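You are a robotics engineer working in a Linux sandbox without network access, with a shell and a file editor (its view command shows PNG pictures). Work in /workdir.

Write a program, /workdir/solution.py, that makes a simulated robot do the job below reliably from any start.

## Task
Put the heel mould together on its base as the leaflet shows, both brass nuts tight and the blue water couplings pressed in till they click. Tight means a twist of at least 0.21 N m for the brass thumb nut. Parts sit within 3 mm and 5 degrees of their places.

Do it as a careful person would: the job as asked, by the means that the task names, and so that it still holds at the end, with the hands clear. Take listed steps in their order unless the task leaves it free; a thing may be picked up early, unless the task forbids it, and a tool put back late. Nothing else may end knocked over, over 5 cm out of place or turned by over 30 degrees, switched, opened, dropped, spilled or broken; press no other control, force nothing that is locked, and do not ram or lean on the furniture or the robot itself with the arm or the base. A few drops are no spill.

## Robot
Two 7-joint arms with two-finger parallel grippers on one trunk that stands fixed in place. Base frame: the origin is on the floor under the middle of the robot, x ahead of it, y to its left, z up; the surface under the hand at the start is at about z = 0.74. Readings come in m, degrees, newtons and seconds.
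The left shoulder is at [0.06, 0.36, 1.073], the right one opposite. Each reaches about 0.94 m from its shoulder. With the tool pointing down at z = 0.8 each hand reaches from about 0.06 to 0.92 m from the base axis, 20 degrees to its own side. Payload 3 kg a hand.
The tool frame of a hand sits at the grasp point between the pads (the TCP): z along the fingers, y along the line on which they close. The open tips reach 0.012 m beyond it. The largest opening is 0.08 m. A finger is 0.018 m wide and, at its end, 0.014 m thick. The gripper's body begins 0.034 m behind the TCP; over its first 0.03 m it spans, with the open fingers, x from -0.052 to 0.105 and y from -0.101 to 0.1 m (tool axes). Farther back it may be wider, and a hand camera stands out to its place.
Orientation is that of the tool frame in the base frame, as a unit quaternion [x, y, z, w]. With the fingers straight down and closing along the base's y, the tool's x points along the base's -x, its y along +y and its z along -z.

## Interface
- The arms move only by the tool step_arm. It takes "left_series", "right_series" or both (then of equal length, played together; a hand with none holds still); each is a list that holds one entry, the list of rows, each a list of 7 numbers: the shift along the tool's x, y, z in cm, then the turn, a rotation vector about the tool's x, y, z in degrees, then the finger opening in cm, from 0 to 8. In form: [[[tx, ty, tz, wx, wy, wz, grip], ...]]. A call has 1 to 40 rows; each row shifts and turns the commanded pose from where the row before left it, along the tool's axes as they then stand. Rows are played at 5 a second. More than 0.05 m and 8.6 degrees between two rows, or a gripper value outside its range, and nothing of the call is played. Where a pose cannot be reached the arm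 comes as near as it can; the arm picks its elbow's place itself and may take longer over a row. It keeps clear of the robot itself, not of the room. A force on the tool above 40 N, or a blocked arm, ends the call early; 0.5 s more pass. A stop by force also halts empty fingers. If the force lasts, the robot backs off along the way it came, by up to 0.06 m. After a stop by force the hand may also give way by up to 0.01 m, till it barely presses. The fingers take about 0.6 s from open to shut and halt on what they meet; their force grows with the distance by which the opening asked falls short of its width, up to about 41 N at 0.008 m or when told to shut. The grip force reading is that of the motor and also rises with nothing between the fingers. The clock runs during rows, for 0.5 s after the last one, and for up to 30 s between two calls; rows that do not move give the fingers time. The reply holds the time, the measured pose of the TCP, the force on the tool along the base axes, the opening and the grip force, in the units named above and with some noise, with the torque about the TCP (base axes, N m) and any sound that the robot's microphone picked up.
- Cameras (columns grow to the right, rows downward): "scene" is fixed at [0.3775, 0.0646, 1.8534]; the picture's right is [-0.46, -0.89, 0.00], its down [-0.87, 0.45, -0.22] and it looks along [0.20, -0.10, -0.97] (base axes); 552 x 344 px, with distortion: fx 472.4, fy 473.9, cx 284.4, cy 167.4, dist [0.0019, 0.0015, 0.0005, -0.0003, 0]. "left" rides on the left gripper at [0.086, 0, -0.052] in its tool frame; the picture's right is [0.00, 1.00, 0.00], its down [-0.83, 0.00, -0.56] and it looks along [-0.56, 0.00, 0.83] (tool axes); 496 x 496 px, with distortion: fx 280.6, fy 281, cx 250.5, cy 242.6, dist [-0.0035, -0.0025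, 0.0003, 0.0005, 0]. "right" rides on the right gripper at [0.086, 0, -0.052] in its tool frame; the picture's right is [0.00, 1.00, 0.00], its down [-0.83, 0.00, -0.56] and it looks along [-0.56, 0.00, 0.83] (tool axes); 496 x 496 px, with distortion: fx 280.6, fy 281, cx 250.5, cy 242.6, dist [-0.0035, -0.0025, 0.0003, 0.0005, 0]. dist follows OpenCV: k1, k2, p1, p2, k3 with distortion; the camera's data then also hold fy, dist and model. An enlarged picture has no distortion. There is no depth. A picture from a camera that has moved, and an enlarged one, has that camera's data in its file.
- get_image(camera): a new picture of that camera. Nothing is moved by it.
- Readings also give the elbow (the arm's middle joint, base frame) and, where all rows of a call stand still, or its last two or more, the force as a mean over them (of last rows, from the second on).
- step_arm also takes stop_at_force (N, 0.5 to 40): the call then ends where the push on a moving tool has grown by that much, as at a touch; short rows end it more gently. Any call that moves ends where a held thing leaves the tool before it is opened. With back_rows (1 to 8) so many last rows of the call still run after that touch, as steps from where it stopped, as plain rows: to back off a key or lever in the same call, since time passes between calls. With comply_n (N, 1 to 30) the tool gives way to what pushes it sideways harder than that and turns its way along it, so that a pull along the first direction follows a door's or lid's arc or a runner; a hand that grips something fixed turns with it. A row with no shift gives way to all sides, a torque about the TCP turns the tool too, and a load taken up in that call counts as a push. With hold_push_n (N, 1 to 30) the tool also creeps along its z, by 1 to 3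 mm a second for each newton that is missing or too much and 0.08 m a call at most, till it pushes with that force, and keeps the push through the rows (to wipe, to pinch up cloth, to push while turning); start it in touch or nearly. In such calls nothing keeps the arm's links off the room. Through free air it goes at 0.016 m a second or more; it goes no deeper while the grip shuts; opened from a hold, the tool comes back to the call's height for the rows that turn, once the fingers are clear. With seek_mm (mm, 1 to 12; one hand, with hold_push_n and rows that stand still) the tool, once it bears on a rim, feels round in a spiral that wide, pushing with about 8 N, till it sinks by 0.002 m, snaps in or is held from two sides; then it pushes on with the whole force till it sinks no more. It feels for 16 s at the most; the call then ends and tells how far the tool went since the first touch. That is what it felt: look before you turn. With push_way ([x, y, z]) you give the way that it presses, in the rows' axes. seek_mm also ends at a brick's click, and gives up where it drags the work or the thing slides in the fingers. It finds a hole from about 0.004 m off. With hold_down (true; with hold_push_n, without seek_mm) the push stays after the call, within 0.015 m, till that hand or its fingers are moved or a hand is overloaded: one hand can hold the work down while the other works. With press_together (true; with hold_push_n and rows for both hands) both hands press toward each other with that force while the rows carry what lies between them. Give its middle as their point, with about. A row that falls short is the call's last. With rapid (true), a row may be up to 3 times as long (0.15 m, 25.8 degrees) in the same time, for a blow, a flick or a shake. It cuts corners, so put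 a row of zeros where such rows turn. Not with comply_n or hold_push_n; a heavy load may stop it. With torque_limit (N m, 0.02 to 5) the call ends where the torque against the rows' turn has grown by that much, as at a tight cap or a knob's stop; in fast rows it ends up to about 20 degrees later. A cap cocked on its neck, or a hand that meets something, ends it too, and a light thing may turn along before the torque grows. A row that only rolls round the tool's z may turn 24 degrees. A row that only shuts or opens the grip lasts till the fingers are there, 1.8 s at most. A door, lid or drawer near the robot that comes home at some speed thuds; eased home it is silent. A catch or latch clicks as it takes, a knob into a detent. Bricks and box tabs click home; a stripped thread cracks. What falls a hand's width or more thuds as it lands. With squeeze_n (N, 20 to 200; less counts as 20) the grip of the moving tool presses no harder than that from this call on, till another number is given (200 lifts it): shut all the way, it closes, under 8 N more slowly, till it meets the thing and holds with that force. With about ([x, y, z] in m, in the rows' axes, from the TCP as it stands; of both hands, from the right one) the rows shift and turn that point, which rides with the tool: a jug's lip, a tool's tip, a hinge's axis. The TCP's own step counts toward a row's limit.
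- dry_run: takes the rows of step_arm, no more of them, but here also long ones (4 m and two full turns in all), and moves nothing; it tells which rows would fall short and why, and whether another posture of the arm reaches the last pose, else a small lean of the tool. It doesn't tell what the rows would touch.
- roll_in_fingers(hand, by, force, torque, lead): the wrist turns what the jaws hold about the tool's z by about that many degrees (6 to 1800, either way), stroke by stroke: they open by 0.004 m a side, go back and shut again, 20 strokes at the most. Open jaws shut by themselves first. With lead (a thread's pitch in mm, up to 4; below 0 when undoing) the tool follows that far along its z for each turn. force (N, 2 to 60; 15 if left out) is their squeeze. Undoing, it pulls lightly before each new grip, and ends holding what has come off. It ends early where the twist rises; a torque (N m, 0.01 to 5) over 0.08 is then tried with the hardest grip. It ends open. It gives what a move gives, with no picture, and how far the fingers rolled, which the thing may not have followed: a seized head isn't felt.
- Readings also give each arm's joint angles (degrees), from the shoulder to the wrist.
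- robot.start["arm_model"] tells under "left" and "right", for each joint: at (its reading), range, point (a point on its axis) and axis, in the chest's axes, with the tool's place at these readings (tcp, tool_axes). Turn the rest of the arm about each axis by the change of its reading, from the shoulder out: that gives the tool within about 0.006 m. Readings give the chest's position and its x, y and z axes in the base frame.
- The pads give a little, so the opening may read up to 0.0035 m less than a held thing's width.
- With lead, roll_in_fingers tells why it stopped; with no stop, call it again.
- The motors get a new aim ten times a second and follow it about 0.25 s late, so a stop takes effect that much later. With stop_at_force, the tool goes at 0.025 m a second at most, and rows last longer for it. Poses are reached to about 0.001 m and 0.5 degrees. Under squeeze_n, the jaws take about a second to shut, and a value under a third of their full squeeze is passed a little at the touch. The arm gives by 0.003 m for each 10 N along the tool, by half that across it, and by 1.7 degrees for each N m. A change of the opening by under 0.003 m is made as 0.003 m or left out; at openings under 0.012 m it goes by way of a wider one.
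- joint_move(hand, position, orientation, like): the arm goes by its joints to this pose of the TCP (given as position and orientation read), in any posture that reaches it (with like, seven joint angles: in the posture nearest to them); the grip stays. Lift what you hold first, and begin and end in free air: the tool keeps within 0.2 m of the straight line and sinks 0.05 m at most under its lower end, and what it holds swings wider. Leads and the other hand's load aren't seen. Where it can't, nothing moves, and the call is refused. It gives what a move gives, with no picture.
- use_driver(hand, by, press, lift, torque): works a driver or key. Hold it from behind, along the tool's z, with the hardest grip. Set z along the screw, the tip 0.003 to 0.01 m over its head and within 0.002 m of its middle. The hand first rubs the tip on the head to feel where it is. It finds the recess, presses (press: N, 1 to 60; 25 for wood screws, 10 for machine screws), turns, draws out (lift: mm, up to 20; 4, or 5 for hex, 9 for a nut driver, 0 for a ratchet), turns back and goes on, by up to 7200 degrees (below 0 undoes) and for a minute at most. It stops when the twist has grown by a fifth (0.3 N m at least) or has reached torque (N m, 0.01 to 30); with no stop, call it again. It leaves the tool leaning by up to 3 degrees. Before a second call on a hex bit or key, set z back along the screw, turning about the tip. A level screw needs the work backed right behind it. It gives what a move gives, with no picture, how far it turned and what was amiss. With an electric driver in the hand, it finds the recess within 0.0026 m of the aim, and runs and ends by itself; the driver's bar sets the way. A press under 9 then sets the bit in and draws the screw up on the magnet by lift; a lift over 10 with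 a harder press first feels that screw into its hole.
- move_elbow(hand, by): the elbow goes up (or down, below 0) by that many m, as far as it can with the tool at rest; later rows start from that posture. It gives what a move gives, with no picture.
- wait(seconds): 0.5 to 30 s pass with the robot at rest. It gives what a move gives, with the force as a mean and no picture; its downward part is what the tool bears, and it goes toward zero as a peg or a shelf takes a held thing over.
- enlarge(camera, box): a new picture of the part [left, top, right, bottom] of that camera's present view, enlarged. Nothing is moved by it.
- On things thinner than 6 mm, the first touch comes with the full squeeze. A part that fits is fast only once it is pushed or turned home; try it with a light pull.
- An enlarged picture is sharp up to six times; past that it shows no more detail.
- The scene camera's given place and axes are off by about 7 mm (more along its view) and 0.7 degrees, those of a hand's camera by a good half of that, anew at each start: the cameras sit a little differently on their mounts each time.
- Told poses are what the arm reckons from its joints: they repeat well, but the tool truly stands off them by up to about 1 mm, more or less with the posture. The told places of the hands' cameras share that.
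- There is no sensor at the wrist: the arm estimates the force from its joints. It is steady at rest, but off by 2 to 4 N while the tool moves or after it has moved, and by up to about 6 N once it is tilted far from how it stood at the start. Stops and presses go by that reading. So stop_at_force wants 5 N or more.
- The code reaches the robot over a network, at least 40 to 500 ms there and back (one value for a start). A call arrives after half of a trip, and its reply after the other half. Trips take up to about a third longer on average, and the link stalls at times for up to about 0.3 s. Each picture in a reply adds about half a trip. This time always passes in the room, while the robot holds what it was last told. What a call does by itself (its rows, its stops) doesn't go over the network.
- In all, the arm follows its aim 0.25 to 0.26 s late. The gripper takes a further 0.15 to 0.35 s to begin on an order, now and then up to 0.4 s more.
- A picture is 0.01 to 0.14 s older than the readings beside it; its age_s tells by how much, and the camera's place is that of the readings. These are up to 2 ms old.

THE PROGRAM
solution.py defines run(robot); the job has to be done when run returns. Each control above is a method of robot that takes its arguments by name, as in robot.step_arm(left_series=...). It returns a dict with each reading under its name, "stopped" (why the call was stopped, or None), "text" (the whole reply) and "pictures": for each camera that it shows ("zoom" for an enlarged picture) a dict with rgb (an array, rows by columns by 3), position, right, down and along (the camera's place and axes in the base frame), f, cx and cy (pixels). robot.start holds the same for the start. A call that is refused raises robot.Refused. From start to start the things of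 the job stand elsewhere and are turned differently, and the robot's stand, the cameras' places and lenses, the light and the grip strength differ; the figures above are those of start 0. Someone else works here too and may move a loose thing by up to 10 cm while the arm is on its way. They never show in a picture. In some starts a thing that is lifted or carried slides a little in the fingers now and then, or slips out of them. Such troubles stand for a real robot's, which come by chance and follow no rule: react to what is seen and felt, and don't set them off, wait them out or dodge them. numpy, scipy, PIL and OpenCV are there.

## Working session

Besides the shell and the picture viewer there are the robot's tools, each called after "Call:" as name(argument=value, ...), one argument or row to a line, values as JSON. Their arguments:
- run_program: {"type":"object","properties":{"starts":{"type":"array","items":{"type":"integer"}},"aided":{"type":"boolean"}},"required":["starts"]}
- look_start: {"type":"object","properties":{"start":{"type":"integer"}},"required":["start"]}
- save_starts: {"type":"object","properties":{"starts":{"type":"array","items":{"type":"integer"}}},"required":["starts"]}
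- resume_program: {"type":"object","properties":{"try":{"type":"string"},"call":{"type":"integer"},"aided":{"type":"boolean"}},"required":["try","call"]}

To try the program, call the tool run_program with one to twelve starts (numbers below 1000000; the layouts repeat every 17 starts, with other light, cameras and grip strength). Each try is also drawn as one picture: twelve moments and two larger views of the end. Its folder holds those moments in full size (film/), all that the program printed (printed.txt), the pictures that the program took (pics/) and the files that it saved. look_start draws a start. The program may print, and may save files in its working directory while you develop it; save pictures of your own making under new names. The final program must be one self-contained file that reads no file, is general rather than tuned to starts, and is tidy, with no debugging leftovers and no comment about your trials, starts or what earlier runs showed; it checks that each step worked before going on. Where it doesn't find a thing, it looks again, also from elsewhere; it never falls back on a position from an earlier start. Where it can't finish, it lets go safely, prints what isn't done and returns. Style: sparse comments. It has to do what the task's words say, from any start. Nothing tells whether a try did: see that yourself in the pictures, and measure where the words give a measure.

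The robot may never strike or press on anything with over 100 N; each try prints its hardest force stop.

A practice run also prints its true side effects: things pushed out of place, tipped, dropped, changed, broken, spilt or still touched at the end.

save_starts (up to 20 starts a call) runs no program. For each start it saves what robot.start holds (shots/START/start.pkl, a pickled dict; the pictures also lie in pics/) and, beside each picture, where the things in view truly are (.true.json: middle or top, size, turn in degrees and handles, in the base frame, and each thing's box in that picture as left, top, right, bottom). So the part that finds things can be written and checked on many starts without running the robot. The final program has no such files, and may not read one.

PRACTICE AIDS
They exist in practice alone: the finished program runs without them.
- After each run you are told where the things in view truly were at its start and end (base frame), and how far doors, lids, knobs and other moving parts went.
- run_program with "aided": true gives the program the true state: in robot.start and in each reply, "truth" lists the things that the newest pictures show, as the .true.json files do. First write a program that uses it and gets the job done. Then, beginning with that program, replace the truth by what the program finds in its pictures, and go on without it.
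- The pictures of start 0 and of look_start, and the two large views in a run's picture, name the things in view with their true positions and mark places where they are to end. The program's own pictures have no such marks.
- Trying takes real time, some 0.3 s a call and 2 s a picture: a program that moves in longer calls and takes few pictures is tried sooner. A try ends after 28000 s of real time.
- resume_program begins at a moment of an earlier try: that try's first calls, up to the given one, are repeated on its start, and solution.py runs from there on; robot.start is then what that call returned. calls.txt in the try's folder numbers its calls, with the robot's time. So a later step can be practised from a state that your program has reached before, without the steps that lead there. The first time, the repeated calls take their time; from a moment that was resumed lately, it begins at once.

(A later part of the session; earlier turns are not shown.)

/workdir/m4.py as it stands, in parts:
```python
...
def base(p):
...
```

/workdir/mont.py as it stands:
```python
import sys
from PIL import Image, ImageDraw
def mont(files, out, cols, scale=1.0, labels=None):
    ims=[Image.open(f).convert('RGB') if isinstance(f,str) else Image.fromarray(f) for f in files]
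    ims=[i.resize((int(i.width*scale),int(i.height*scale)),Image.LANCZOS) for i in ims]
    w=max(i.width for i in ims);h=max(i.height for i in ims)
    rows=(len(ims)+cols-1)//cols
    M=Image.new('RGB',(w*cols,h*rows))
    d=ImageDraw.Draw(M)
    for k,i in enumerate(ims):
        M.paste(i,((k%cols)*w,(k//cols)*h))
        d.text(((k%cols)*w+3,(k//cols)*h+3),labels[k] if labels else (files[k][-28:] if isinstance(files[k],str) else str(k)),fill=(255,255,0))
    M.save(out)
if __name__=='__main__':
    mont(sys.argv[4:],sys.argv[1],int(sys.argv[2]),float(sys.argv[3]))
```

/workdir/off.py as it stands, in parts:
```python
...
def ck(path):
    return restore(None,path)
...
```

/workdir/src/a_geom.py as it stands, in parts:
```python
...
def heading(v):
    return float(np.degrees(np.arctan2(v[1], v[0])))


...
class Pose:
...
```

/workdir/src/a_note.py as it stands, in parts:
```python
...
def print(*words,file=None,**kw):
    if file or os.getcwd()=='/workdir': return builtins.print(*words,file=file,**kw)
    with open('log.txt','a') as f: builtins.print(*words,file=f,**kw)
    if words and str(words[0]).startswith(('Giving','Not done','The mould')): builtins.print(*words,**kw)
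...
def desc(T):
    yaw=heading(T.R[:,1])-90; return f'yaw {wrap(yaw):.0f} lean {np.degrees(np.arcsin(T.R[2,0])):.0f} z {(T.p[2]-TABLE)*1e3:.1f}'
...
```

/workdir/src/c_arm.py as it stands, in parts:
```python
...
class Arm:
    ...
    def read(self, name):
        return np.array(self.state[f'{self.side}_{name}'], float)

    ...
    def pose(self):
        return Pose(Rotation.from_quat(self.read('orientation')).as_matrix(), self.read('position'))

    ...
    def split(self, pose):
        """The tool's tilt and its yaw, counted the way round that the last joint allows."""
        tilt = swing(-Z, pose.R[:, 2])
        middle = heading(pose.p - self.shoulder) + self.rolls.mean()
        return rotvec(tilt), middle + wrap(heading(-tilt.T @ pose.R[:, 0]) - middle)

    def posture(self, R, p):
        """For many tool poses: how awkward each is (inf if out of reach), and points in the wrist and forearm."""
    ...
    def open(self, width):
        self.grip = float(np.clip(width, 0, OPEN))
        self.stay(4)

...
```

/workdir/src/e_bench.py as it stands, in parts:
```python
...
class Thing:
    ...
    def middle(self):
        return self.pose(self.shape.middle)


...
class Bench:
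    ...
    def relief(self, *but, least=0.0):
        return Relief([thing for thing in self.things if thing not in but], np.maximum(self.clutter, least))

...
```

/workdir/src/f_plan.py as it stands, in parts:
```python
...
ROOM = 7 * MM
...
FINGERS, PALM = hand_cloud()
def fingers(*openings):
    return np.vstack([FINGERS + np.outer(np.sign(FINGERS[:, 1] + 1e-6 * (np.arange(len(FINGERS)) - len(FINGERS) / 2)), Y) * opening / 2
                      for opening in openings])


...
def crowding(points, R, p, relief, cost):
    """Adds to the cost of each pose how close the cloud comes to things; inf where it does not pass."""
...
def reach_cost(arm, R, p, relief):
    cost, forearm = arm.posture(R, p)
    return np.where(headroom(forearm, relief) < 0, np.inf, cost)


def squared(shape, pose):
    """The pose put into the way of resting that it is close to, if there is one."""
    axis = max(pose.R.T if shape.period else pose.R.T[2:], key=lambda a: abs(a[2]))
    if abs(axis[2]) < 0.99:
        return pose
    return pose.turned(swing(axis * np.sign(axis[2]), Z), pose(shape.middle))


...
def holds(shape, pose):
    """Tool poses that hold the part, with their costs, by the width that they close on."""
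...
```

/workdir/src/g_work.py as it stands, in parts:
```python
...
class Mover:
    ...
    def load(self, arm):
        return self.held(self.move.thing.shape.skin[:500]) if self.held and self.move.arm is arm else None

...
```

```bash
cd /workdir; cat src/h_job.py; cat lg.sh sm.sh mv.sh res.sh; ls runs/024_start61; tail -5 runs/024_start61/printed.txt; tail -3 runs/024_start61/calls.txt; cat runs/024_start61/log.txt | tail
```

```text
class Job:
    def __init__(self, robot):
        state = dict(robot.start)
        self.arms, self.bench = [Arm(robot, state, side) for side in ('left', 'right')], Bench()
        self.planner, self.worker = Planner(self.bench, self.arms), Worker(self.bench, self.arms)
        self.sweeps = 0

    def halves(self, arm, pose):
        self.worker.travel(arm, pose)
        return [arm.view(5, 30, 295, 320), arm.view(200, 30, 490, 320)]

    def find_base(self):
        views = []
        for x, y in ((0.5, 0), (0.6, 0.2), (0.55, -0.15), (0.42, 0.1)):
            views += self.halves(self.arms[0], Pose(attitude(0, 8), (x, y, TABLE + 0.4)))
            for pose in slabs(views, DARK, 90, 300, 22, np.arange(-45, 46, 2.5), 3):
                pose = settle(BASE, pose, views[-2:], Relief.BARE, 8, (-2, 0, 2), LOOSE)
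                if judge(BASE, pose, views[-2:], Relief.BARE, 1).good:
                    return Pose(turn(Z, heading(pose.R[:, 0])), (*pose.p[:2], TABLE))
        raise Trouble('the base is not to be seen')

    def sweep(self, base, round_base=False):
        """Pictures of the whole table."""
        views = []
        for arm in self.arms:
            k = np.sign(arm.shoulder[1])
            for x, y, lean in ((-0.2, 0.1, 14), (-0.18, 0.31, 14), (0, 0.31, 12), (0.15, 0.3, 6), (0.25, 0.3, -2),
                               (0.14, 0.1, 6), (-0.02, 0.1, 14)):
                with contextlib.suppress(Trouble):
                    views += self.halves(arm, arm.aiming(base((x, k * y, 0)), 0.35, attitude(0, lean)))
            for yaw, lean in ((60, 5), (-80, 5), (-170, 15)) if round_base else ():
                with contextlib.suppress(Trouble):
                    self.worker.travel(arm, arm.aiming(base((0, k * 0.04, 0.03)), 0.25, attitude(k * yaw, lean)))
                    views += [arm.look(base((0, k * y, 0.03)), 0.2) for y in (0.09, -0.04)]
        return views

    def comb(self, base):
        """Closer pictures of the table, from several sides."""
        return [view for y in (0.33, 0.11, -0.11, -0.33) for x in (0.2, 0.04, -0.12, -0.28)
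                for view in self.worker.peer(base((x, y, 0.02)), 0.25, 0.28)]

    def survey(self):
        bench, base = self.bench, self.find_base()
        views = self.sweep(base, True)
        bench.map_table(views)
        bench.base = bench.add(BASE, calibrate(views, base))
        bench.add(LEAFLET, settle(LEAFLET, bench.base.pose.shifted(0.193 * X), views, bench.solids(), 30, (-3, 0, 3)))
        bench.find(views)
        bench.map_clutter(views)
        if bench.missing():
            bench.map_clutter(self.follow_hunches(views))

    def follow_hunches(self, views):
        """Looks closely where something like a missing part was seen."""
        bench, seen = self.bench, []
        for _ in range(6):
            hunches = [h for h in bench.hunches if h[1] in bench.missing() and all(np.linalg.norm(h[2] - old) > 0.02 for old in seen)]
            if hunches:
                _, shape, point = max(hunches, key=lambda hunch: hunch[0])
                note('hunch', shape.name, point.round(3))
                seen.append(point)
                close = self.worker.peer(point, 0.17, 2 * shape.radius + 0.07, 3)
                views = views + close
                bench.find(close)
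        return views

    def take_stock(self, views):
        self.bench.review(views)
        self.bench.find(views)
        self.follow_hunches(views)

    def search(self, shape):
        """Looks for a missing part: first where it was last seen, then all over the table."""
        bench = self.bench
        bench.hunches = []
        while bench.leads and shape in bench.missing():
            self.take_stock(self.worker.peer(np.r_[bench.leads.pop()[:2], TABLE + 0.02], 0.27, 0.32))
        if shape in bench.missing():
            self.sweeps += 1
            self.take_stock(self.sweep(bench.base.pose) if self.sweeps % 2 else self.comb(bench.base.pose))
        bench.leads = []

    def persist(self, done, step, tries):
        """Repeats a step till it is done, whatever goes wrong in it."""
        for _ in range(tries):
            if done():
                return
            try:
                self.worker.put_back() if self.worker.held else step()
            except Trouble as trouble:
                print('Retrying:', trouble)
            checkpoint(self)
        if not done():
            raise Trouble('too many tries')

    def carry(self, moves):
        try:
            self.worker.transfer(moves[0])
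        except Trouble:
            self.planner.failed.append(moves[0].grasp)
            raise

    def put_aside(self, thing, depth=0):
        """One move toward getting a thing onto a free part of the table."""
        riders = self.bench.riders(thing)
        if riders:
            return self.put_aside(riders[0], depth)
        moves = self.planner.aside(thing)
        self.carry(moves) if moves else self.make_room(thing, depth)

    def make_room(self, thing, depth=0):
        near = sorted((t for t in self.bench.loose() if t is not thing), key=lambda t: np.linalg.norm(t.middle - thing.middle))[:5]
        for group in [[t] for t in near] + [near[:n] for n in range(2, len(near) + 1)]:
            if depth < 2 and self.planner.can_take(thing, group):
                return self.put_aside(group[0], depth + 1)
        self.bench.lose(thing)
        raise Trouble(f'no grip is found on the {thing.shape.name}')

    def plate_is_near(self):
        return any(self.bench.base.pose.local(plate.middle)[0] < 0 for plate in self.bench.all(PLATE))

    def fetch_plate(self):
        """Once the blocks stand, there is no room for a hand between them and the leaflet."""
        bench = self.bench
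        if not bench.all(PLATE):
            return self.search(PLATE)
        plate = bench.all(PLATE)[0]
        centre = bench.base.pose.local(plate.middle)
        hindering = bench.riders(plate)
        moves = [] if hindering else self.planner.aside(plate)
        if moves:
            return self.carry(moves)
        for thing in bench.loose():
            x, y, _ = bench.base.pose.local(thing.middle)
            if thing is not plate and 0.04 < x < centre[0] and abs(y - centre[1]) < 0.15 + thing.shape.radius:
                hindering.append(thing)
        if hindering:
            return self.put_aside(hindering[0])
        pulls = self.planner.pulls(plate)
        self.worker.pull(plate, pulls[0]) if pulls else self.make_room(plate)

    def empty(self, slots, tries=3):
        """The slots that are not done, but for those whose part has been given so many tries to make it fast."""
        filled = [thing.slot for thing in self.bench.things if thing.done or thing.tries >= tries]
        return [slot for slot in slots if slot not in filled]

    def fill(self, slots):
        """One move toward filling one of the slots."""
        bench, shape = self.bench, slots[0].shape
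        for thing in bench.things:
            if thing.slot in slots:
                return self.worker.secure(thing)
        loose = [thing for thing in bench.loose() if thing.shape is shape]
        if not loose or bench.leads and bench.missing():
            return self.search(bench.missing()[0] if loose else shape)
        free = [thing for thing in loose if not bench.riders(thing)]
        moves = sorted((move for thing in free for move in self.planner.into(thing, slots)[:1]), key=lambda move: move.cost)
        strays = [thing for thing in bench.riders(bench.base) if not moves or thing is not moves[0].thing]
        if strays:
            return self.put_aside(strays[0])
        for thing in () if moves else free:
            moves = moves or self.planner.by_way_of_table(thing, slots)
        if moves:
            return self.carry(moves)
        self.make_room(free[0]) if free else self.put_aside(bench.riders(loose[0])[0])

    def assemble(self):
        if not any(thing.slot for thing in self.bench.things):
            self.persist(self.plate_is_near, self.fetch_plate, 16)
        for step in STEPS:
            self.persist(lambda: not self.empty(step), lambda: self.fill(self.empty(step)), 20)

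    def finish(self):
        with contextlib.suppress(Trouble):
            if self.worker.held:
                self.worker.put_back()
        for arm in self.arms:
            with contextlib.suppress(Trouble):
                self.worker.park(arm)
        undone = self.empty([slot for step in STEPS for slot in step], np.inf)
        print('Not done: ' + ', '.join(slot.name for slot in undone) if undone else 'The mould is assembled.')


def run(robot):
    job = Job(robot)
    try:
        job.survey()
        job.assemble()
    except Trouble as trouble:
        print('Giving up:', trouble)
    job.finish()
#!/bin/bash
# compact log
f=runs/$1/log.txt; [ -f $f ] || f=runs/$1/printed.txt
grep -v '^left_\|^right_\|^chest\|^clock' $f | sed -e 's/stopped in row [0-9]* ([a-z]* hand): the force on the tool changed.*/TOUCH/' -e 's/stopped in row [0-9]* ([a-z]* hand): the held thing left the tool; the commanded pose is now the measured one/SLIP/' -e 's/the twist at the wrist rose to the torque asked for/TWIST/' -e 's/  */ /g' -e 's/\[ /[/g' | cut -c1-${W:-170}
#!/bin/bash
# summary of unusual events
for d in "$@"; do echo "--- $d L$(( ${d#*start} % 17 )) grip $(./lg.sh $d | grep -m1 ' shut' | awk '{print $4}') moves $(./lg.sh $d | grep -c '^==') $(./lg.sh $d | grep CK | tail -1)"
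W=${W:-150} ./lg.sh $d | awk '/^==/{h=$0; s=0; if ($0 !~ /secure/) next; print h; s=1; next} /Retry|STOP|Giving|Not done|gone|hunch|Trace|Error|dry/{if(!s&&h){sub(/ yaw.*clock/," clock",h); print h}; s=1; print "    " substr($0,1,130)}' | uniq | head -${N:-24}; done
#!/bin/bash
# mv.sh TRY cols scale n n n : montage of debug shots
d=$1; c=$2; k=$3; shift 3; f=""
for n in "$@"; do f="$f $(ls runs/$d/s$(printf %03d $n)_*)"; done
python3 mont.py v/a.png $c $k $f
#!/bin/bash
# res.sh TRY CLOCK [body.py] : builds solution.py that resumes from that checkpoint; prints the call number
cat src/[a-y]_*.py > solution.py
cat >> solution.py <<EOT

def run(robot):
    job = restore(robot, '$1/ck_$2.pkl')
    try:
        body(job)
    except Trouble as trouble:
        print('Giving up:', trouble)
        job.finish()
def body(job):
    job.assemble(); job.finish()
EOT
[ -n "$3" ] && cat $3 >> solution.py
grep -n " $2" runs/$1/calls.txt | cut -c1-100 | tail -3
calls.txt
film
film.png
log.txt
pics
printed.txt
solution.py
views.txt
86 90.7 s step_arm
87 90.9 s enlarge
88 91.0 s enlarge
calibrate 20 20 [-5.1 -1.1  4.6  1.   4.6  3.5  0.5 -0.4  0.  -1.6  1.8  6.1  8.5 -4.5
 -2.2 -0.5  0.4 -0.1] 0.09
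found rack [0.7151 0.2139 0.7407] 73.11 0.95 0.92 13.2
found rack [ 0.7181 -0.3006  0.7398] 75.74 0.91 0.94 12.96
```

```bash
cd /workdir; for s in 61 63 64 69; do echo == $s; cat runs/024_start$s/printed.txt | tail -3; cut -c1-150 runs/024_start$s/log.txt | tail -3; done; dmesg 2>/dev/null | tail -5; cat /sys/fs/cgroup/memory.events 2>/dev/null; cat /sys/fs/cgroup/memory.max 2>/dev/null; python3 -c "
from PIL import Image; import glob
for f in sorted(glob.glob('runs/024_start61/pics/*zoom*png'))[:2]: print(f, Image.open(f).size)"; cat off.py; cat t3.py; cat sim.py; df -h /workdir | tail -1
```

```text
== 61
 -2.2 -0.5  0.4 -0.1] 0.09
found rack [0.7151 0.2139 0.7407] 73.11 0.95 0.92 13.2
found rack [ 0.7181 -0.3006  0.7398] 75.74 0.91 0.94 12.96
== 63
  1.7  0.7  0.2 -0.3] 0.1
found rack [ 0.6652 -0.3458  0.7397] 119.36 0.95 0.96 15.46
found rack [0.7831 0.2278 0.7401] 99.08 0.84 0.96 12.61
== 64
found seat core [ 0.4272 -0.2814  0.7482] 0 0.69 0.98 11.03 0.09 False
found seat core [0.5134 0.2278 0.7486] 0 0.66 0.91 9.52 0.07 False
  no seat core [ 0.7155 -0.4803  0.7482] 0 0.32 0.96 2.78 0.4 False
== 69
 -7.8  0.4  0.6 -0.2] 0.09
found rack [0.7494 0.4012 0.7403] 106.36 0.92 0.95 15.27
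found rack [ 0.7681 -0.1018  0.7401] 77.33 0.84 0.93 11.78
runs/024_start61/pics/006_zoom.png (496, 496)
runs/024_start61/pics/007_zoom.png (496, 496)
"offline harness"
import pickle,glob,sys,time,json,re,os
for f in sorted(glob.glob('/workdir/src/[a-y]_*.py')): exec(compile(open(f).read(),f,'exec'))
from mont import mont
np.set_printoptions(suppress=True,linewidth=170)
def load(f):
    start,out,*rest=pickle.load(open(f,"rb")); globals()["BASE0"]=Pose(*rest); st=dict(start); arms={s:Arm(None,st,s) for s in ('left','right')}; views=[]
    for side,pic,state in out:
        st.update({k:v for k,v in state.items() if k!='pictures'}); views.append(View(pic,arms[side]))
    return arms,views
def draw(v,things,relief=None,k=2):
    im=cv2.resize((255*(v.rgb/255.)**0.75).astype(np.uint8),None,fx=k,fy=k)
    for sh,T in things:
        for s in sights(sh,T,[v],relief or Relief()):
            P=T(s.points); t=s.tangents@T.R.T*sh.pitch*MM*.3
            for a,b in zip(v.pixel(P-t),v.pixel(P+t)):
                cv2.line(im,tuple((((a+.5)*k-.5)*16).astype(int).tolist()),tuple((((b+.5)*k-.5)*16).astype(int).tolist()),(255,0,0),1,cv2.LINE_AA,4)
    return im[::-1,::-1].copy()
PAL=np.array([(40,70,110),(200,200,200),(70,40,70),(255,220,0),(255,80,30),(0,60,255),(150,110,70)])
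def paint(v):
    s=v.stuff/255.; s=s*np.array([1,1,1.05,1,1,1,.9])[:,None,None]
    im=(PAL[s.argmax(0)]*s.max(0).clip(0,1)[...,None]).astype(np.uint8); im[v.hand<9]=(0,120,0); return im[::-1,::-1].copy()
SH={s.name:s for s in (BASE,PLATE,CAVITY,PIN,LOCK,SEAT,PILLAR,NUT,SPRUE,COUPLING,RACK,LEAFLET)}
def world(d):
    arms,views=load(d+'/survey.pkl'); th,cl,top,m=pickle.load(open(d+'/world.pkl','rb')); W=Bench(); W.clutter,W.top=cl,top
    for n,R,p in th: W.add(SH[n],Pose(R,p))
    W.base=W.things[0]
    for s,a in arms.items(): a.mount=Pose(*m[s])
    return arms,views,W
def crops(views,P,things,n=3,half=45,relief=None):
    out=[]
    for v in best_views(views,np.array(P),n):
        im=draw(v,things,relief,4); u=(495-v.pixel(np.array(P)))*4
        out.append(cv2.getRectSubPix(im,(half*8,half*8),(float(u[0]),float(u[1]))))
    return out
from PIL import Image
def ck(path):
    return restore(None,path)
def zooms(tr,t0,t1=1e9):
    ns=sorted(int(os.path.basename(f).split('_')[0]) for f in glob.glob(f'runs/{tr}/pics/*_zoom.png')); ts=[float(l.split()[1]) for l in open(f'runs/{tr}/calls.txt') if 'enlarge' in l][-len(ns):]
    return [n for n,t in zip(ns,ts) if t0<t<t1]
def pic(tr,n,arm,width=.08):
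    p=json.load(open(f'runs/{tr}/pics/{n:03d}_zoom.json')); p['rgb']=np.array(Image.open(f'runs/{tr}/pics/{n:03d}_zoom.png').convert('RGB'))
    arm.state[arm.side+'_gripper_width']=width; return View(p,arm)
def views_of(tr,job,t0,t1=1e9):
    ns=sorted(int(os.path.basename(f).split('_')[0]) for f in glob.glob(f'runs/{tr}/pics/*_zoom.png')); A={a.side:a for a in job.arms}
    if os.path.exists(f'runs/{tr}/views.txt'):
        L=[l.split() for l in open(f'runs/{tr}/views.txt')]
        return [pic(tr,n,A[s],float(w)) for n,(s,w,t) in zip(ns[-len(L):],L) if t0<float(t)<t1]
    return [pic(tr,n,A['left' if json.load(open(f'runs/{tr}/pics/{n:03d}_zoom.json'))['position'][1]>0.03 else 'right']) for n in zooms(tr,t0,t1)]
exec(open('off.py').read())
d=sys.argv[1]; arms,views=load(d+'/survey.pkl'); L=int(d.split('start')[1])%17
LOG=[]; _n=note
def note(*w): LOG.append(w)
t=time.time(); W=Bench(); W.map_table(views)
W.base=W.add(BASE,calibrate(views,BASE0))
W.add(LEAFLET,settle(LEAFLET,W.base.pose.shifted(X*.193),views,W.solids(),30,(-3,0,3)))
W.find(views); W.map_clutter(views)
pickle.dump(([(t.shape.name,t.pose.R,t.pose.p) for t in W.things],W.clutter,W.top,{s:(a.mount.R,a.mount.p) for s,a in arms.items()}),open(d+'/world.pkl','wb'))
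truth={}
for f in glob.glob(f'shots/{L}/pics/*.true.json'):
    for x in json.load(open(f))['things']: truth[tuple(x['centre'])]=x['name']
key={'cover plate':'cover plate','core pin':'core pin','cavity block':'cavity','locking block':'locking','seat core':'seat core','guide pillar':'pillar','thumb nut':'thumb nut','sprue bush':'sprue','water coupling':'coupling'}
miss=[(n,c) for c,n in truth.items() if any(k in n for k in key.values()) and not any(key.get(x.shape.name,'@') in n and np.linalg.norm(x.middle-c)<.006 for x in W.things)]
weak=[(w[1],np.round(w[2],3).tolist(),round(w[6],1)) for w in LOG if w[0]=='found' and len(w)>8 and w[6]<3.5]
print(L,d,f'{time.time()-t:.0f}s','missing',[s.name for s in W.missing()],'unmatched truth',miss,'weak',weak,'hunches',[(round(h[0],1),h[1].name,h[2].round(3).tolist()) for h in W.hunches if h[1] in W.missing()])
exec(open('off.py').read())
def simulate(d,prep=None):
    arms,v,W=world(d); job=Job.__new__(Job); job.arms=list(arms.values()); job.bench=W; job.planner=Planner(W,job.arms); job.worker=K=Worker(W,job.arms); job.sweeps=0
    lost=[]; T=[time.time()]; _lose=W.lose
    def lose(t): lost.append(t); _lose(t)
    W.lose=lose
    def dt(): a=time.time()-T[0]; T[0]=time.time(); return f'{a:.0f}s'
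    def transfer(m):
        t,g=m.thing,m.goal
        if g.slot is None or m.cost>3.5: print(t.shape.name,t.middle.round(3)[:2],int(angle(t.pose.R[:,2],Z)),'>',g.slot.name[-8:] if g.slot else (g.pose.p.round(2)[:2],int(angle(g.settled.R[:,2],Z))),m.arm.side,round(m.cost,1),desc(m.grasp),'>',desc(g.pose@squared(t.shape,t.pose).inv()@m.grasp),dt())
        dt(); t.pose,t.slot,t.done=g.settled,g.slot,g.slot is not None
    def pull(pl,u):
        B=W.base.pose; print('pull',u.arm.side,round(u.cost,1),u.opening,desc(u.start),round(np.linalg.norm(u.start.p-u.end.p),3),dt())
        q=B.inv()@PLATE.nearest(pl.pose,B); al=B.local(u.start.p)[1]-q.p[1]
        if abs(al)<u.opening/2-.005: q=Pose(np.eye(3),(0.095,q.p[1],0))
        else:
            dd=np.linalg.norm(u.start.p-u.end.p)-.005; lever=.143+abs(al)-u.opening/2-.007
            q=q.turned(turn(Z,np.sign(al)*np.degrees(dd/lever)),q((0,-np.sign(al)*.143,0)))
        pl.pose=B@q
    def search(shape):
        print('SEARCH',shape.name); W.leads=[]
        if not lost or len(job.log)>2: raise SystemExit
        job.log.append(1); W.things+=lost; lost.clear()
    job.log=[]; K.transfer,K.pull,job.search=transfer,pull,search
    globals()['checkpoint']=lambda j:None
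    if prep: prep(job)
    print('---',d,'layout',int(d.split('start')[1])%17,'missing',[s.name for s in W.missing()])
    try: job.assemble(); print('OK')
    except SystemExit: print('STUCK')
    except Trouble as t: print('FAIL',t)
    return job
if __name__=='__main__': simulate(sys.argv[1])
/dev/vda        252G  3.7G   78G   5% /
```

```bash
cd /workdir; N=40 ./sm.sh 024_start58 024_start59 024_start60 024_start62 024_start66 024_start70
```

```text
--- 024_start58 L7 grip 28.8 moves 9 CK ck_579.3.pkl real 1238
== cavity block [0.368 -0.008 0.766] to cavity block at -47 mm right 0.92 clock 389.8
    Retrying: no grip is found on the cavity block
    Giving up: too many tries
    Not done: cavity block at +47 mm, locking block at +69 mm, locking block at -69 mm, seat core at +32 mm, seat core at -32 mm, guid
--- 024_start59 L8 grip 37.5 moves 19 CK ck_604.8.pkl real 1234
== core pin [0.416 0.079 0.758] to core pin at -32 mm right 2.37 clock 322.2
     STOP SLIP 0.0 [0.554 -0.02 0.83 ] 
    Retrying: the core pin slipped out
== core pin [0.272 -0.034 0.748] to core pin at -32 mm right 9.47 clock 434.0
     dry right hand would fall short: row 6, 7, 8, 9, 10 (row 6: joint 4 at its end (1 is at the shoulder); short by 0.018 m and 9.0 d
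     dry right hand would fall short: row 8, 9, 10, 11 (row 8: joint 4, 7 at its end (1 is at the shoulder); short by 0.026 m and 14.0
    Retrying: the core pin is not where it was
    gone sprue bush [0.508 -0.06 0.757] 0.04 0.01 -10.75
== core pin [0.272 -0.033 0.748] to core pin at -32 mm right 10.97 clock 470.8
     dry right hand would fall short: row 6, 7, 8, 9, 10 (row 6: joint 4 at its end (1 is at the shoulder); short by 0.011 m and 5.0 d
     dry right hand would fall short: row 8, 9, 10, 11 (row 8: joint 4, 7 at its end (1 is at the shoulder); short by 0.024 m and 13.0
    Retrying: the core pin is not where it was
== core pin [0.272 -0.033 0.748] to core pin at -32 mm right 12.47 clock 510.1
     dry right hand would fall short: row 6, 7, 8, 9, 10 (row 6: joint 4 at its end (1 is at the shoulder); short by 0.012 m and 6.0 d
     dry right hand would fall short: row 8, 9, 10, 11 (row 8: joint 4, 7 at its end (1 is at the shoulder); short by 0.024 m and 13.0
    Retrying: the core pin is not where it was
== core pin [0.272 -0.033 0.748] to core pin at -32 mm right 13.96 clock 548.2
     dry right hand would fall short: row 6, 7, 8, 9, 10 (row 6: joint 4 at its end (1 is at the shoulder); short by 0.013 m and 6.0 d
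     dry right hand would fall short: row 8, 9, 10, 11 (row 8: joint 4, 7 at its end (1 is at the shoulder); short by 0.025 m and 13.0
    Retrying: the core pin is not where it was
== core pin [0.272 -0.033 0.748] to core pin at -32 mm right 15.46 clock 585.9
     dry right hand would fall short: row 6, 7, 8, 9, 10 (row 6: joint 4 at its end (1 is at the shoulder); short by 0.007 m and 3.0 d
     dry right hand would fall short: row 8, 9, 10, 11 (row 8: joint 4, 7 at its end (1 is at the shoulder); short by 0.025 m and 13.0
     dry right hand would fall short: row 1, 2, 3, 6, 7 (row 1: joint 6, 7 at its end (1 is at the shoulder); short by 0.176 m and 2.0
     dry right hand would fall short: row 1, 2, 3, 7, 8 (row 1: joint 6, 7 at its end (1 is at the shoulder); short by 0.176 m and 2.0
     dry right hand would fall short: row 1, 2, 3, 8, 9 (row 1: joint 6, 7 at its end (1 is at the shoulder); short by 0.176 m and 2.0
    Retrying: the move is out of reach
== core pin [0.274 -0.033 0.748] to core pin at -32 mm right 16.95 clock 604.8
     dry right hand would fall short: row 2, 3 (row 2: joint 6, 7 at its end (1 is at the shoulder); short by 0.147 m and 2.0 degrees;
     dry right hand would fall short: row 3, 4 (row 3: joint 1, 6, 7 at its end (1 is at the shoulder); short by 0.187 m and 1.0 degre
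     dry right hand would fall short: row 3, 4 (row 3: joint 6, 7 at its end (1 is at the shoulder); short by 0.157 m and 2.0 degrees;
     dry right hand would fall short: row 4, 5 (row 4: joint 1, 6, 7 at its end (1 is at the shoulder); short by 0.187 m and 1.0 degre
    Retrying: the right hand finds no way
== core pin [0.274 -0.033 0.748] to core pin at -32 mm right 18.45 clock 604.8
     dry right hand would fall short: row 2, 3 (row 2: joint 6, 7 at its end (1 is at the shoulder); short by 0.147 m and 2.0 degrees;
     dry right hand would fall short: row 3, 4 (row 3: joint 1, 6, 7 at its end (1 is at the shoulder); short by 0.187 m and 1.0 degre
     dry right hand would fall short: row 3, 4 (row 3: joint 6, 7 at its end (1 is at the shoulder); short by 0.157 m and 2.0 degrees;
     dry right hand would fall short: row 4, 5 (row 4: joint 1, 6, 7 at its end (1 is at the shoulder); short by 0.187 m and 1.0 degre
    Retrying: the right hand finds no way
== core pin [0.274 -0.033 0.748] to core pin at -32 mm right 19.95 clock 604.8
--- 024_start60 L9 grip 29.9 moves 27 CK ck_549.5.pkl real 1203
== cavity block [0.467 -0.073 0.766] to cavity block at -18 mm right 0.76 clock 286.4
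    Retrying: the grip on the cavity block failed
== cavity block [0.467 -0.072 0.767] to cavity block at +47 mm left 0.7 clock 383.0
    Retrying: the cavity block is not where it was
== cavity block [0.916 -0.326 0.766] to cavity block at -47 mm right 5.59 clock 458.7
     dry right hand would fall short: row 1 (row 1: joint 2, 7 at its end (1 is at the shoulder); short by 0.011 m and 0.0 degrees; an
    Retrying: the move is out of reach
== cavity block [0.915 -0.327 0.766] to cavity block at -47 mm right 7.05 clock 474.2
     dry right hand would fall short: row 1 (row 1: joint 2, 7 at its end (1 is at the shoulder); short by 0.011 m and 0.0 degrees; an
    Retrying: the move is out of reach
== cavity block [0.916 -0.328 0.766] to cavity block at -47 mm right 8.56 clock 479.0
     dry right hand would fall short: row 1 (row 1: joint 2, 7 at its end (1 is at the shoulder); short by 0.011 m and 0.0 degrees; an
    Retrying: the move is out of reach
== cavity block [0.916 -0.327 0.766] to cavity block at -47 mm right 10.06 clock 483.6
     dry right hand would fall short: row 1 (row 1: joint 2, 7 at its end (1 is at the shoulder); short by 0.01 m and 0.0 degrees; ano
    Retrying: the move is out of reach
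== cavity block [0.916 -0.327 0.766] to cavity block at -47 mm right 11.56 clock 488.3
     dry right hand would fall short: row 1 (row 1: joint 2, 7 at its end (1 is at the shoulder); short by 0.01 m and 0.0 degrees; ano
    Retrying: the move is out of reach
== cavity block [0.916 -0.327 0.766] to cavity block at -47 mm right 13.06 clock 493.1
     dry right hand would fall short: row 1 (row 1: joint 2, 7 at its end (1 is at the shoulder); short by 0.009 m and 0.0 degrees; an
    Retrying: the move is out of reach
== cavity block [0.915 -0.327 0.766] to cavity block at -47 mm right 14.55 clock 497.7
     dry right hand would fall short: row 1 (row 1: joint 2, 7 at its end (1 is at the shoulder); short by 0.009 m and 0.0 degrees; an
    Retrying: the move is out of reach
== cavity block [0.915 -0.327 0.766] to cavity block at -47 mm right 16.05 clock 502.2
     dry right hand would fall short: row 1 (row 1: joint 2, 7 at its end (1 is at the shoulder); short by 0.011 m and 0.0 degrees; an
    Retrying: the move is out of reach
== cavity block [0.916 -0.328 0.766] to cavity block at -47 mm right 17.55 clock 506.9
     dry right hand would fall short: row 1 (row 1: joint 2, 7 at its end (1 is at the shoulder); short by 0.011 m and 0.0 degrees; an
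    Retrying: the move is out of reach
== cavity block [0.916 -0.327 0.766] to cavity block at -47 mm right 19.05 clock 511.6
     dry right hand would fall short: row 1 (row 1: joint 2, 7 at its end (1 is at the shoulder); short by 0.011 m and 0.0 degrees; an
    Retrying: the move is out of reach
== cavity block [0.916 -0.327 0.766] to cavity block at -47 mm right 20.55 clock 516.4
     dry right hand would fall short: row 1 (row 1: joint 2, 7 at its end (1 is at the shoulder); short by 0.011 m and 0.0 degrees; an
    Retrying: the move is out of reach
== cavity block [0.916 -0.327 0.766] to cavity block at -47 mm right 22.05 clock 521.1
     dry right hand would fall short: row 1 (row 1: joint 2, 7 at its end (1 is at the shoulder); short by 0.011 m and 0.0 degrees; an
    Retrying: the move is out of reach
--- 024_start62 L11 grip 35.1 moves 25 CK ck_1776.6.pkl real 2420
== water coupling [0.427 0.002 0.749] to water coupling at +64 mm left 3.91 clock 1677.1
    Retrying: the water coupling is not where it was
--- 024_start66 L15 grip 32.0 moves 29 CK ck_1500.7.pkl real 2236
    hunch water coupling [0.802 -0.578 0.749]
== cavity block [0.8 -0.374 0.766] to cavity block at +18 mm right 0.2 clock 366.0
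    Retrying: the cavity block is not where it was
    hunch water coupling [0.803 -0.584 0.749]
    hunch water coupling [0.798 -0.504 0.749]
== cover plate [0.363 -0.116 0.748] to cover plate left 2.08 clock 938.3
    Retrying: the cover plate does not go in
== cover plate [0.364 -0.116 0.748] to cover plate left 2.08 clock 996.4
    Retrying: the cover plate does not go in
== cover plate [0.364 -0.115 0.748] to cover plate right 2.56 clock 1052.3
    Retrying: the cover plate does not go in
== cover plate [0.363 -0.115 0.748] to cover plate right 3.41 clock 1116.6
    Retrying: the cover plate lies otherwise than thought
== cover plate [0.363 -0.113 0.748] to cover plate left 3.58 clock 1124.6
    Retrying: the cover plate does not go in
== cover plate [0.364 -0.113 0.748] to cover plate left 3.57 clock 1191.0
    Retrying: the cover plate does not go in
== cover plate [0.364 -0.113 0.748] to cover plate right 3.9 clock 1254.7
    Retrying: the cover plate does not go in
== cover plate [0.364 -0.111 0.748] to cover plate right 3.95 clock 1319.7
    Retrying: the cover plate lies otherwise than thought
== cover plate [0.362 -0.109 0.748] to cover plate right 4.04 clock 1327.0
    Retrying: the cover plate does not go in
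== cover plate [0.363 -0.109 0.748] to cover plate left 4.1 clock 1382.2
    Retrying: the cover plate does not go in
== cover plate [0.363 -0.107 0.748] to cover plate left 4.38 clock 1443.5
    Retrying: the cover plate does not go in
    Giving up: too many tries
    Not done: cover plate, thumb nut at +128 mm, thumb nut at -128 mm, sprue bush at +32 mm, sprue bush at -32 mm, water coupling at +
--- 024_start70 L2 grip 37.6 moves 22 CK ck_1581.5.pkl real 2085
     dry right hand would fall short: row 2, 3 (row 2: the arm is stretched; short by 0.028 m and 3.0 degrees; no clear posture reache
     dry right hand would fall short: row 5, 6 (row 5: the arm is stretched; short by 0.015 m and 0.0 degrees; no clear posture reache
     dry right hand would fall short: row 5, 6 (row 5: the arm is stretched; short by 0.014 m and 0.0 degrees; no clear posture reache
     dry right hand would fall short: row 6, 7 (row 6: the arm is stretched; short by 0.014 m and 0.0 degrees; no clear posture reache
     dry right hand would fall short: row 2, 3 (row 2: the arm is stretched; short by 0.111 m and 0.0 degrees; no clear posture reache
     dry right hand would fall short: row 5, 6 (row 5: the arm is stretched; short by 0.04 m and 0.0 degrees; no clear posture reaches
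     dry right hand would fall short: row 5, 6 (row 5: the arm is stretched; short by 0.044 m and 0.0 degrees; no clear posture reache
     dry right hand would fall short: row 6, 7 (row 6: the arm is stretched; short by 0.044 m and 0.0 degrees; no clear posture reache
== cavity block [0.743 0.308 0.767] to cavity block at +18 mm left 0.2 clock 303.1
    Retrying: the cavity block is not where it was
== cavity block [0.521 -0.097 0.766] to cavity block at +47 mm left 0.84 clock 411.2
     STOP SLIP 0.04 [0.521 -0.096 0.816] 
    Retrying: the cavity block slipped out
== guide pillar [0.878 -0.224 0.792] to guide pillar at -96 mm right 1.47 clock 768.2
     STOP SLIP 0.0 [0.876 -0.225 0.857] 
    Retrying: the guide pillar slipped out
    Retrying: no grip is found on the guide pillar
== guide pillar [0.879 -0.224 0.792] to guide pillar at -96 mm right 1.68 clock 820.2
    Retrying: the guide pillar is not where it was
    Retrying: no grip is found on the guide pillar
     dry right hand would fall short: row 2, 3 (row 2: joint 1, 3 at its end (1 is at the shoulder); short by 0.034 m and 4.0 degrees;
     dry right hand would fall short: row 5, 6 (row 5: the arm is stretched; short by 0.019 m and 0.0 degrees; no clear posture reache
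     dry right hand would fall short: row 5, 6 (row 5: the arm is stretched; short by 0.018 m and 0.0 degrees; no clear posture reache
     dry right hand would fall short: row 6, 7 (row 6: the arm is stretched; short by 0.018 m and 0.0 degrees; no clear posture reache
     dry right hand would fall short: row 2, 3 (row 2: the arm is stretched; short by 0.121 m and 0.0 degrees; no clear posture reache
     dry right hand would fall short: row 5, 6 (row 5: the arm is stretched; short by 0.046 m and 0.0 degrees; no clear posture reache
     dry right hand would fall short: row 5, 6 (row 5: the arm is stretched; short by 0.042 m and 0.0 degrees; no clear posture reache
     dry right hand would fall short: row 6, 7 (row 6: the arm is stretched; short by 0.046 m and 0.0 degrees; no clear posture reache
    hunch guide pillar [0.785 -0.421 0.747]
    hunch guide pillar [0.66 -0.445 0.747]
    hunch guide pillar [0.661 -0.42 0.747]
    hunch guide pillar [0.726 -0.451 0.747]
    hunch guide pillar [0.612 -0.436 0.747]
    hunch guide pillar [0.64 -0.299 0.747]
== guide pillar [0.878 -0.224 0.792] to guide pillar at -96 mm right 1.67 clock 1238.2
    Retrying: the guide pillar is not where it was
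    hunch guide pillar [1.024 -0.215 0.747]
     dry right hand would fall short: row 2, 3 (row 2: the arm is stretched; short by 0.036 m and 4.0 degrees; no clear posture reache
     dry right hand would fall short: row 5, 6 (row 5: the arm is stretched; short by 0.021 m and 0.0 degrees; no clear posture reache
     dry right hand would fall short: row 5, 6 (row 5: the arm is stretched; short by 0.019 m and 0.0 degrees; no clear posture reache
```

```bash
cd /workdir; W=200 ./lg.sh 024_start58 | grep -v '^ s0\|lower\|shut' | tail -60 | head -45; echo; W=330 ./lg.sh 024_start60 | grep dry | head -2;  W=330 ./lg.sh 024_start60 | grep -m1 '0.916 -0.326'
```

```text
== cover plate [0.743 -0.177 0.748] to [0.27 -0.126 0.74 ] right 4.91 yaw -102 lean 25 z 16.4 > yaw 93 lean 25 z 16.5 clock 192.9
CK ck_234.6.pkl real 873
== core pin [0.523 0.011 0.758] to core pin at +32 mm right 1.74 yaw 120 lean 0 z 29.2 > yaw 27 lean -0 z 35.4 clock 234.6
CK ck_278.3.pkl real 921
== core pin [0.37 -0.209 0.758] to core pin at -32 mm right 3.55 yaw 30 lean 15 z 29.1 > yaw 42 lean 15 z 35.3 clock 278.3
CK ck_316.0.pkl real 960
== cavity block [0.449 -0.073 0.766] to cavity block at -18 mm right 0.84 yaw 98 lean 0 z 48.6 > yaw 90 lean -0 z 68.6 clock 316.0
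CK ck_351.1.pkl real 1000
== cavity block [0.536 -0.303 0.766] to cavity block at +18 mm right 0.87 yaw -35 lean 0 z 48.9 > yaw 90 lean -0 z 68.6 clock 351.1
CK ck_389.8.pkl real 1038
== cavity block [0.368 -0.008 0.766] to cavity block at -47 mm right 0.92 yaw 172 lean 0 z 48.2 > yaw 90 lean -0 z 68.6 clock 389.8
CK ck_429.9.pkl real 1086
Retrying: no grip is found on the cavity block
CK ck_429.9.pkl real 1087
found cavity block [0.9068 -0.437 0.7661] 0 0.73 0.99 12.27 0.0 False
 no cavity block [0.9876 -0.3251 0.7545] 90 0.42 0.95 2.86 0.51 False
 no cavity block [1.0052 -0.3211 0.766 ] 0 0.37 0.93 1.67 0.67 False
CK ck_440.7.pkl real 1100
Retrying: no grip is found on the cavity block
CK ck_440.7.pkl real 1101
found cavity block [0.9067 -0.4366 0.7659] 0 0.83 0.99 13.59 0.02 False
 no cavity block [0.9555 -0.5926 0.766 ] 0 0.14 0.98 -0.33 0.4 False
 no cavity block [1.0103 -0.3141 0.766 ] 0 0.17 0.9 -0.51 0.89 False
CK ck_457.0.pkl real 1117
Retrying: no grip is found on the cavity block
CK ck_457.0.pkl real 1118
found cavity block [0.9065 -0.4369 0.7663] 0 0.75 0.99 12.63 0.0 False
CK ck_474.6.pkl real 1136
Retrying: no grip is found on the cavity block
CK ck_474.6.pkl real 1137
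found cavity block [0.907 -0.4367 0.7661] 0 0.75 0.99 12.69 0.0 False
CK ck_491.6.pkl real 1151
Retrying: no grip is found on the cavity block
CK ck_491.6.pkl real 1153
found cavity block [0.9062 -0.4367 0.766 ] 0 0.77 0.99 12.32 0.03 False
 no cavity block [0.9561 -0.5755 0.766 ] 0 0.13 0.99 -0.52 0.23 False
 no cavity block [1.0096 -0.3169 0.766 ] 0 0.12 0.93 -0.8 0.87 False
CK ck_509.7.pkl real 1170
Retrying: no grip is found on the cavity block
CK ck_509.7.pkl real 1172
found cavity block [0.9067 -0.437 0.7661] 0 0.72 0.99 11.86 0.0 False
 no cavity block [0.9999 -0.3168 0.7661] 0 0.21 0.82 -0.55 0.4 False
CK ck_526.7.pkl real 1186
Retrying: no grip is found on the cavity block
CK ck_526.7.pkl real 1188

 dry right hand would fall short: row 1 (row 1: joint 2, 7 at its end (1 is at the shoulder); short by 0.011 m and 0.0 degrees; another posture of the arm reaches the last pose)
 dry right hand would fall short: row 1 (row 1: joint 2, 7 at its end (1 is at the shoulder); short by 0.011 m and 0.0 degrees; another posture of the arm reaches the last pose)
== cavity block [0.916 -0.326 0.766] to cavity block at -47 mm right 5.59 yaw -141 lean 40 z 57.0 > yaw 90 lean 40 z 76.8 clock 458.7
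```

```bash
cd /workdir; python3 - <<'E'
import pickle
s=pickle.load(open('shots/0/start.pkl','rb'))
import numpy as np
np.set_printoptions(suppress=True,precision=4)
for side in ('left','right'):
    m=s['arm_model'][side]
    for k,v in m.items(): print(side,k,np.array(v).tolist())
E
```

```text
left at [2.92, -13.58, 6.16, 130.75, 1.67, 62.83, 8.2]
left range [[-164.0, 164.0], [-99.0, 99.0], [-164.0, 164.0], [6.0, 174.0], [-164.0, 164.0], [-33.0, 179.0], [-209.0, 119.0]]
left point [[0.06, 0.36, 0.0], [0.06, 0.36, 0.0], [-0.0141, 0.3638, 0.3072], [0.0651, 0.3509, 0.3264], [0.4401, 0.2947, 0.224], [0.4401, 0.2947, 0.224], [0.527, 0.2822, 0.1169]]
left axis [[0.0, 0.0, -1.0], [0.0509, 0.9987, 0.0], [0.2344, -0.012, -0.9721], [0.1549, 0.9876, 0.0252], [-0.8801, 0.1263, 0.4578], [0.1417, 0.9899, -0.0007], [0.0014, 0.0005, 1.0]]
left slides [False, False, False, False, False, False, False]
left tcp [0.5269, 0.2821, 0.0169]
left tool_axes [[-1.0, -0.001, 0.0014], [-0.001, 1.0, -0.0005], [-0.0014, -0.0005, -1.0]]
right at [9.47, 4.2, 4.68, 113.64, -0.38, 62.23, 14.33]
right range [[-164.0, 164.0], [-99.0, 99.0], [-164.0, 164.0], [6.0, 174.0], [-164.0, 164.0], [-33.0, 179.0], [-209.0, 119.0]]
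right point [[0.06, -0.36, 0.0], [0.06, -0.36, 0.0], [0.0828, -0.3562, 0.3152], [0.1626, -0.3361, 0.3091], [0.5291, -0.2431, 0.2029], [0.5291, -0.2431, 0.2029], [0.6143, -0.2213, 0.0958]]
right axis [[0.0, 0.0, 1.0], [-0.1646, 0.9864, 0.0], [0.0722, 0.012, 0.9973], [-0.2442, 0.9697, 0.006], [0.8569, 0.2187, -0.4667], [-0.2473, 0.969, 0.0001], [-0.001, -0.0002, -1.0]]
right slides [False, False, False, False, False, False, False]
right tcp [0.6142, -0.2214, -0.0042]
right tool_axes [[-1.0, 0.0002, 0.001], [0.0002, 1.0, -0.0002], [-0.001, -0.0002, -1.0]]
```

```bash
cd /workdir; cat > g1.py <<'E'
exec(open('off.py').read())
def relmap(W,f='v/a.png',k=0.8):
    m=W.relief().map; im=cv2.applyColorMap((np.clip(m/0.12,0,1)**.6*255).astype(np.uint8),cv2.COLORMAP_JET)
    im[cv2.resize(W.top,m.shape[::-1],interpolation=cv2.INTER_NEAREST)==0]//=2
    im[(W.clutter>0)&((np.indices(m.shape).sum(0)//4)%2==0)]=255
    im=cv2.resize(im[::-1,::-1],None,fx=k,fy=k,interpolation=cv2.INTER_AREA); cv2.imwrite(f,im); return im
def why(job,t):
    W=job.bench; pose=squared(t.shape,t.pose); around,incl=W.relief(t),W.relief()
    for width,(R,p,cost) in holds(t.shape,pose).items():
        for arm in job.arms:
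            c0,fa=arm.posture(R,p); c1=reach_cost(arm,R,p,incl); c2=crowding(fingers(width+ROOM,width),R,p,around,c1); c3=crowding(PALM,R,p,incl,c2)
            print(width,arm.side,len(R),[(c<np.inf).sum() for c in (c0,c1,c2,c3)])
if __name__=='__main__':
    job=ck(sys.argv[1]); relmap(job.bench)
    t=min(job.bench.things,key=lambda t:np.linalg.norm(t.middle[:2]-[float(sys.argv[2]),float(sys.argv[3])])); print(t.shape.name,t.middle,heading(t.pose.R[:,0])); why(job,t)
E
python3 g1.py 024_start58/ck_440.7.pkl 0.907 -0.437; ls shots/7/pics
```

```text
guide pillar [ 0.80941942 -0.44456368  0.79240893] 89.41307482057387
0.014 left 54384 [np.int64(0), np.int64(0), np.int64(0), np.int64(0)]
0.014 right 54384 [np.int64(27701), np.int64(27673), np.int64(27673), np.int64(22857)]
000_left.json
000_left.png
000_left.true.json
000_right.json
000_right.png
000_right.true.json
000_scene.json
000_scene.png
000_scene.true.json
```

View /workdir/v/a.png

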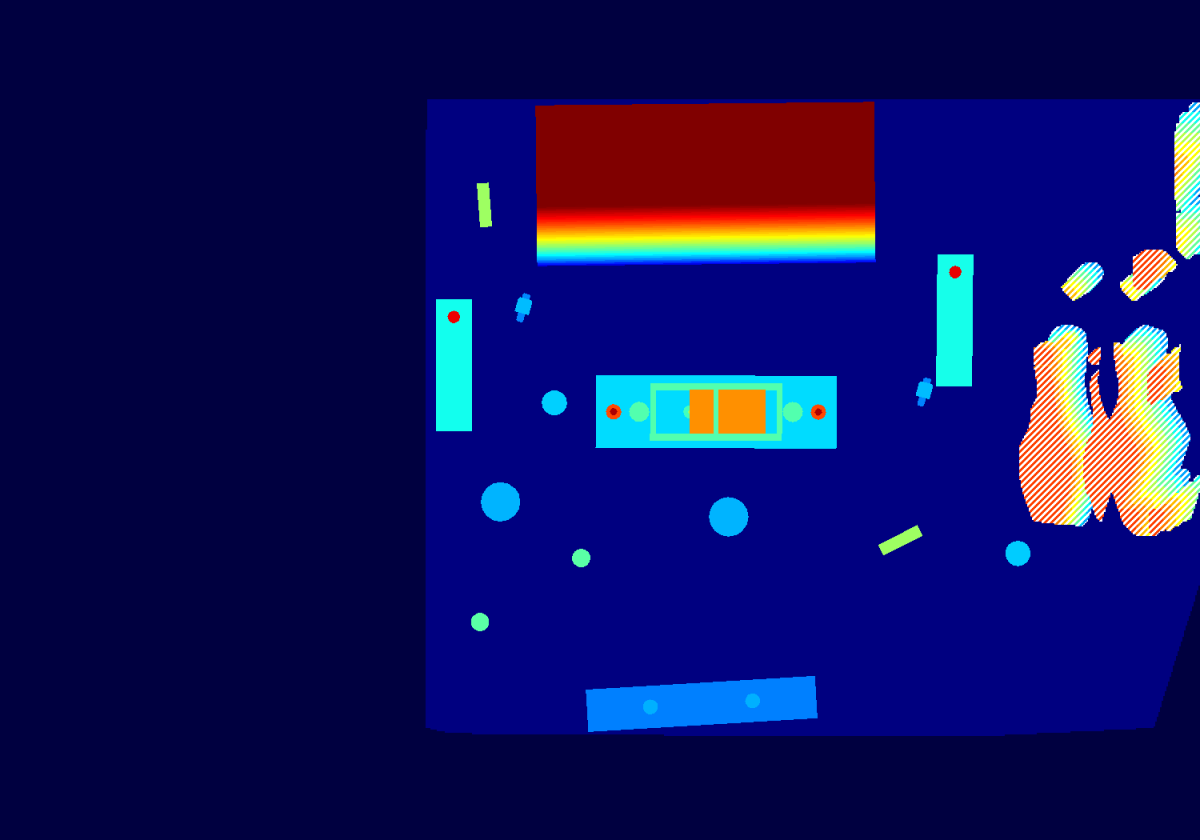

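```bash
cd /workdir; cat > /tmp/a.py <<'E'
exec(open('g1.py').read().split("if __name__")[0])
job=ck('024_start58/ck_389.8.pkl'); W=job.bench
t=min(W.things,key=lambda t:np.linalg.norm(t.middle[:2]-[.907,-.437])); print(t.shape.name,t.middle,heading(t.pose.R[:,0])); why(job,t)
pl=min(W.things,key=lambda t:np.linalg.norm(t.middle[:2]-[.81,-.445])); W.things.remove(pl); why(job,t)
pose=squared(t.shape,t.pose); arm=job.arms[1]; incl=W.relief()
for width,(R,p,cost) in holds(t.shape,pose).items():
    c0,fa=arm.posture(R,p); ok=c0<np.inf
    c1=reach_cost(arm,R,p,incl);  c3=crowding(PALM,R,p,incl,c1)
    d=collections.Counter((desc(Pose(R[i],p[i])).split(' z')[0],c1[i]<np.inf,c3[i]<np.inf) for i in np.flatnonzero(ok)); print(width,sorted(d.items()))
print(W.base.pose.p)
E
python3 /tmp/a.py; python3 - <<'E'
import json,glob
for L in range(17):
    T={}
    for f in glob.glob(f'/workdir/shots/{L}/pics/*.true.json'):
        for x in json.load(open(f))['things']: T[tuple(x['centre'])]=x
    print(L,[(x['name'][:14],round(c[0],3),round(c[1],3)) for c,x in T.items() if min(((c[0]-.06)**2+(c[1]-k)**2)**.5 for k in (.36,-.36))>.79 and 'leaflet' not in x['name']])
E
```

```text
cavity block [ 0.90633987 -0.43686433  0.76607276] -106.46963919154018
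0.03 left 15452 [np.int64(0), np.int64(0), np.int64(0), np.int64(0)]
0.03 right 15452 [np.int64(2226), np.int64(2226), np.int64(2126), np.int64(0)]
0.054 left 16186 [np.int64(0), np.int64(0), np.int64(0), np.int64(0)]
0.054 right 16186 [np.int64(0), np.int64(0), np.int64(0), np.int64(0)]
0.03 left 15452 [np.int64(0), np.int64(0), np.int64(0), np.int64(0)]
0.03 right 15452 [np.int64(2226), np.int64(2226), np.int64(2126), np.int64(0)]
0.054 left 16186 [np.int64(0), np.int64(0), np.int64(0), np.int64(0)]
0.054 right 16186 [np.int64(0), np.int64(0), np.int64(0), np.int64(0)]
0.03 [(('yaw -16 lean -15', np.True_, np.False_), 138), (('yaw -16 lean -20', np.True_, np.False_), 160), (('yaw -16 lean -25', np.True_, np.False_), 226), (('yaw -16 lean -30', np.True_, np.False_), 293), (('yaw -16 lean -35', np.True_, np.False_), 173), (('yaw -16 lean -40', np.True_, np.False_), 72), (('yaw -16 lean -8', np.True_, np.False_), 20), (('yaw 164 lean 15', np.True_, np.False_), 138), (('yaw 164 lean 20', np.True_, np.False_), 160), (('yaw 164 lean 25', np.True_, np.False_), 226), (('yaw 164 lean 30', np.True_, np.False_), 293), (('yaw 164 lean 35', np.True_, np.False_), 173), (('yaw 164 lean 40', np.True_, np.False_), 72), (('yaw 164 lean 60', np.True_, np.False_), 62), (('yaw 164 lean 8', np.True_, np.False_), 20)]
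0.054 []
[ 0.63462702 -0.14547986  0.74      ]
0 [('mould cover pl', 0.778, 0.011)]
1 [('mould cover pl', 0.826, 0.1), ('cavity block', 0.903, -0.255), ('guide pillar', 0.825, -0.116)]
2 [('mould cover pl', 0.878, 0.085), ('guide pillar', 0.865, 0.385), ('copper sprue b', 0.925, 0.409), ('core pin', 0.806, 0.078), ('guide pillar', 0.878, -0.225)]
3 [('mould cover pl', 0.815, 0.008), ('guide pillar', 0.876, 0.312)]
4 [('mould cover pl', 0.826, 0.102)]
5 [('copper sprue b', 0.856, 0.133)]
6 [('mould cover pl', 0.8, -0.053), ('guide pillar', 0.875, 0.269)]
7 [('brass locking ', 0.891, 0.145), ('cavity block', 0.907, -0.435)]
8 [('cavity block', 0.854, -0.36)]
9 [('cavity block', 0.916, -0.327)]
10 []
11 []
12 [('guide pillar', 0.843, 0.238), ('brass locking ', 0.884, -0.341)]
13 []
14 []
15 [('brass locking ', 0.896, -0.328)]
16 [('mould cover pl', 0.819, 0.064), ('guide pillar', 0.863, 0.346), ('guide pillar', 0.841, -0.215)]
```

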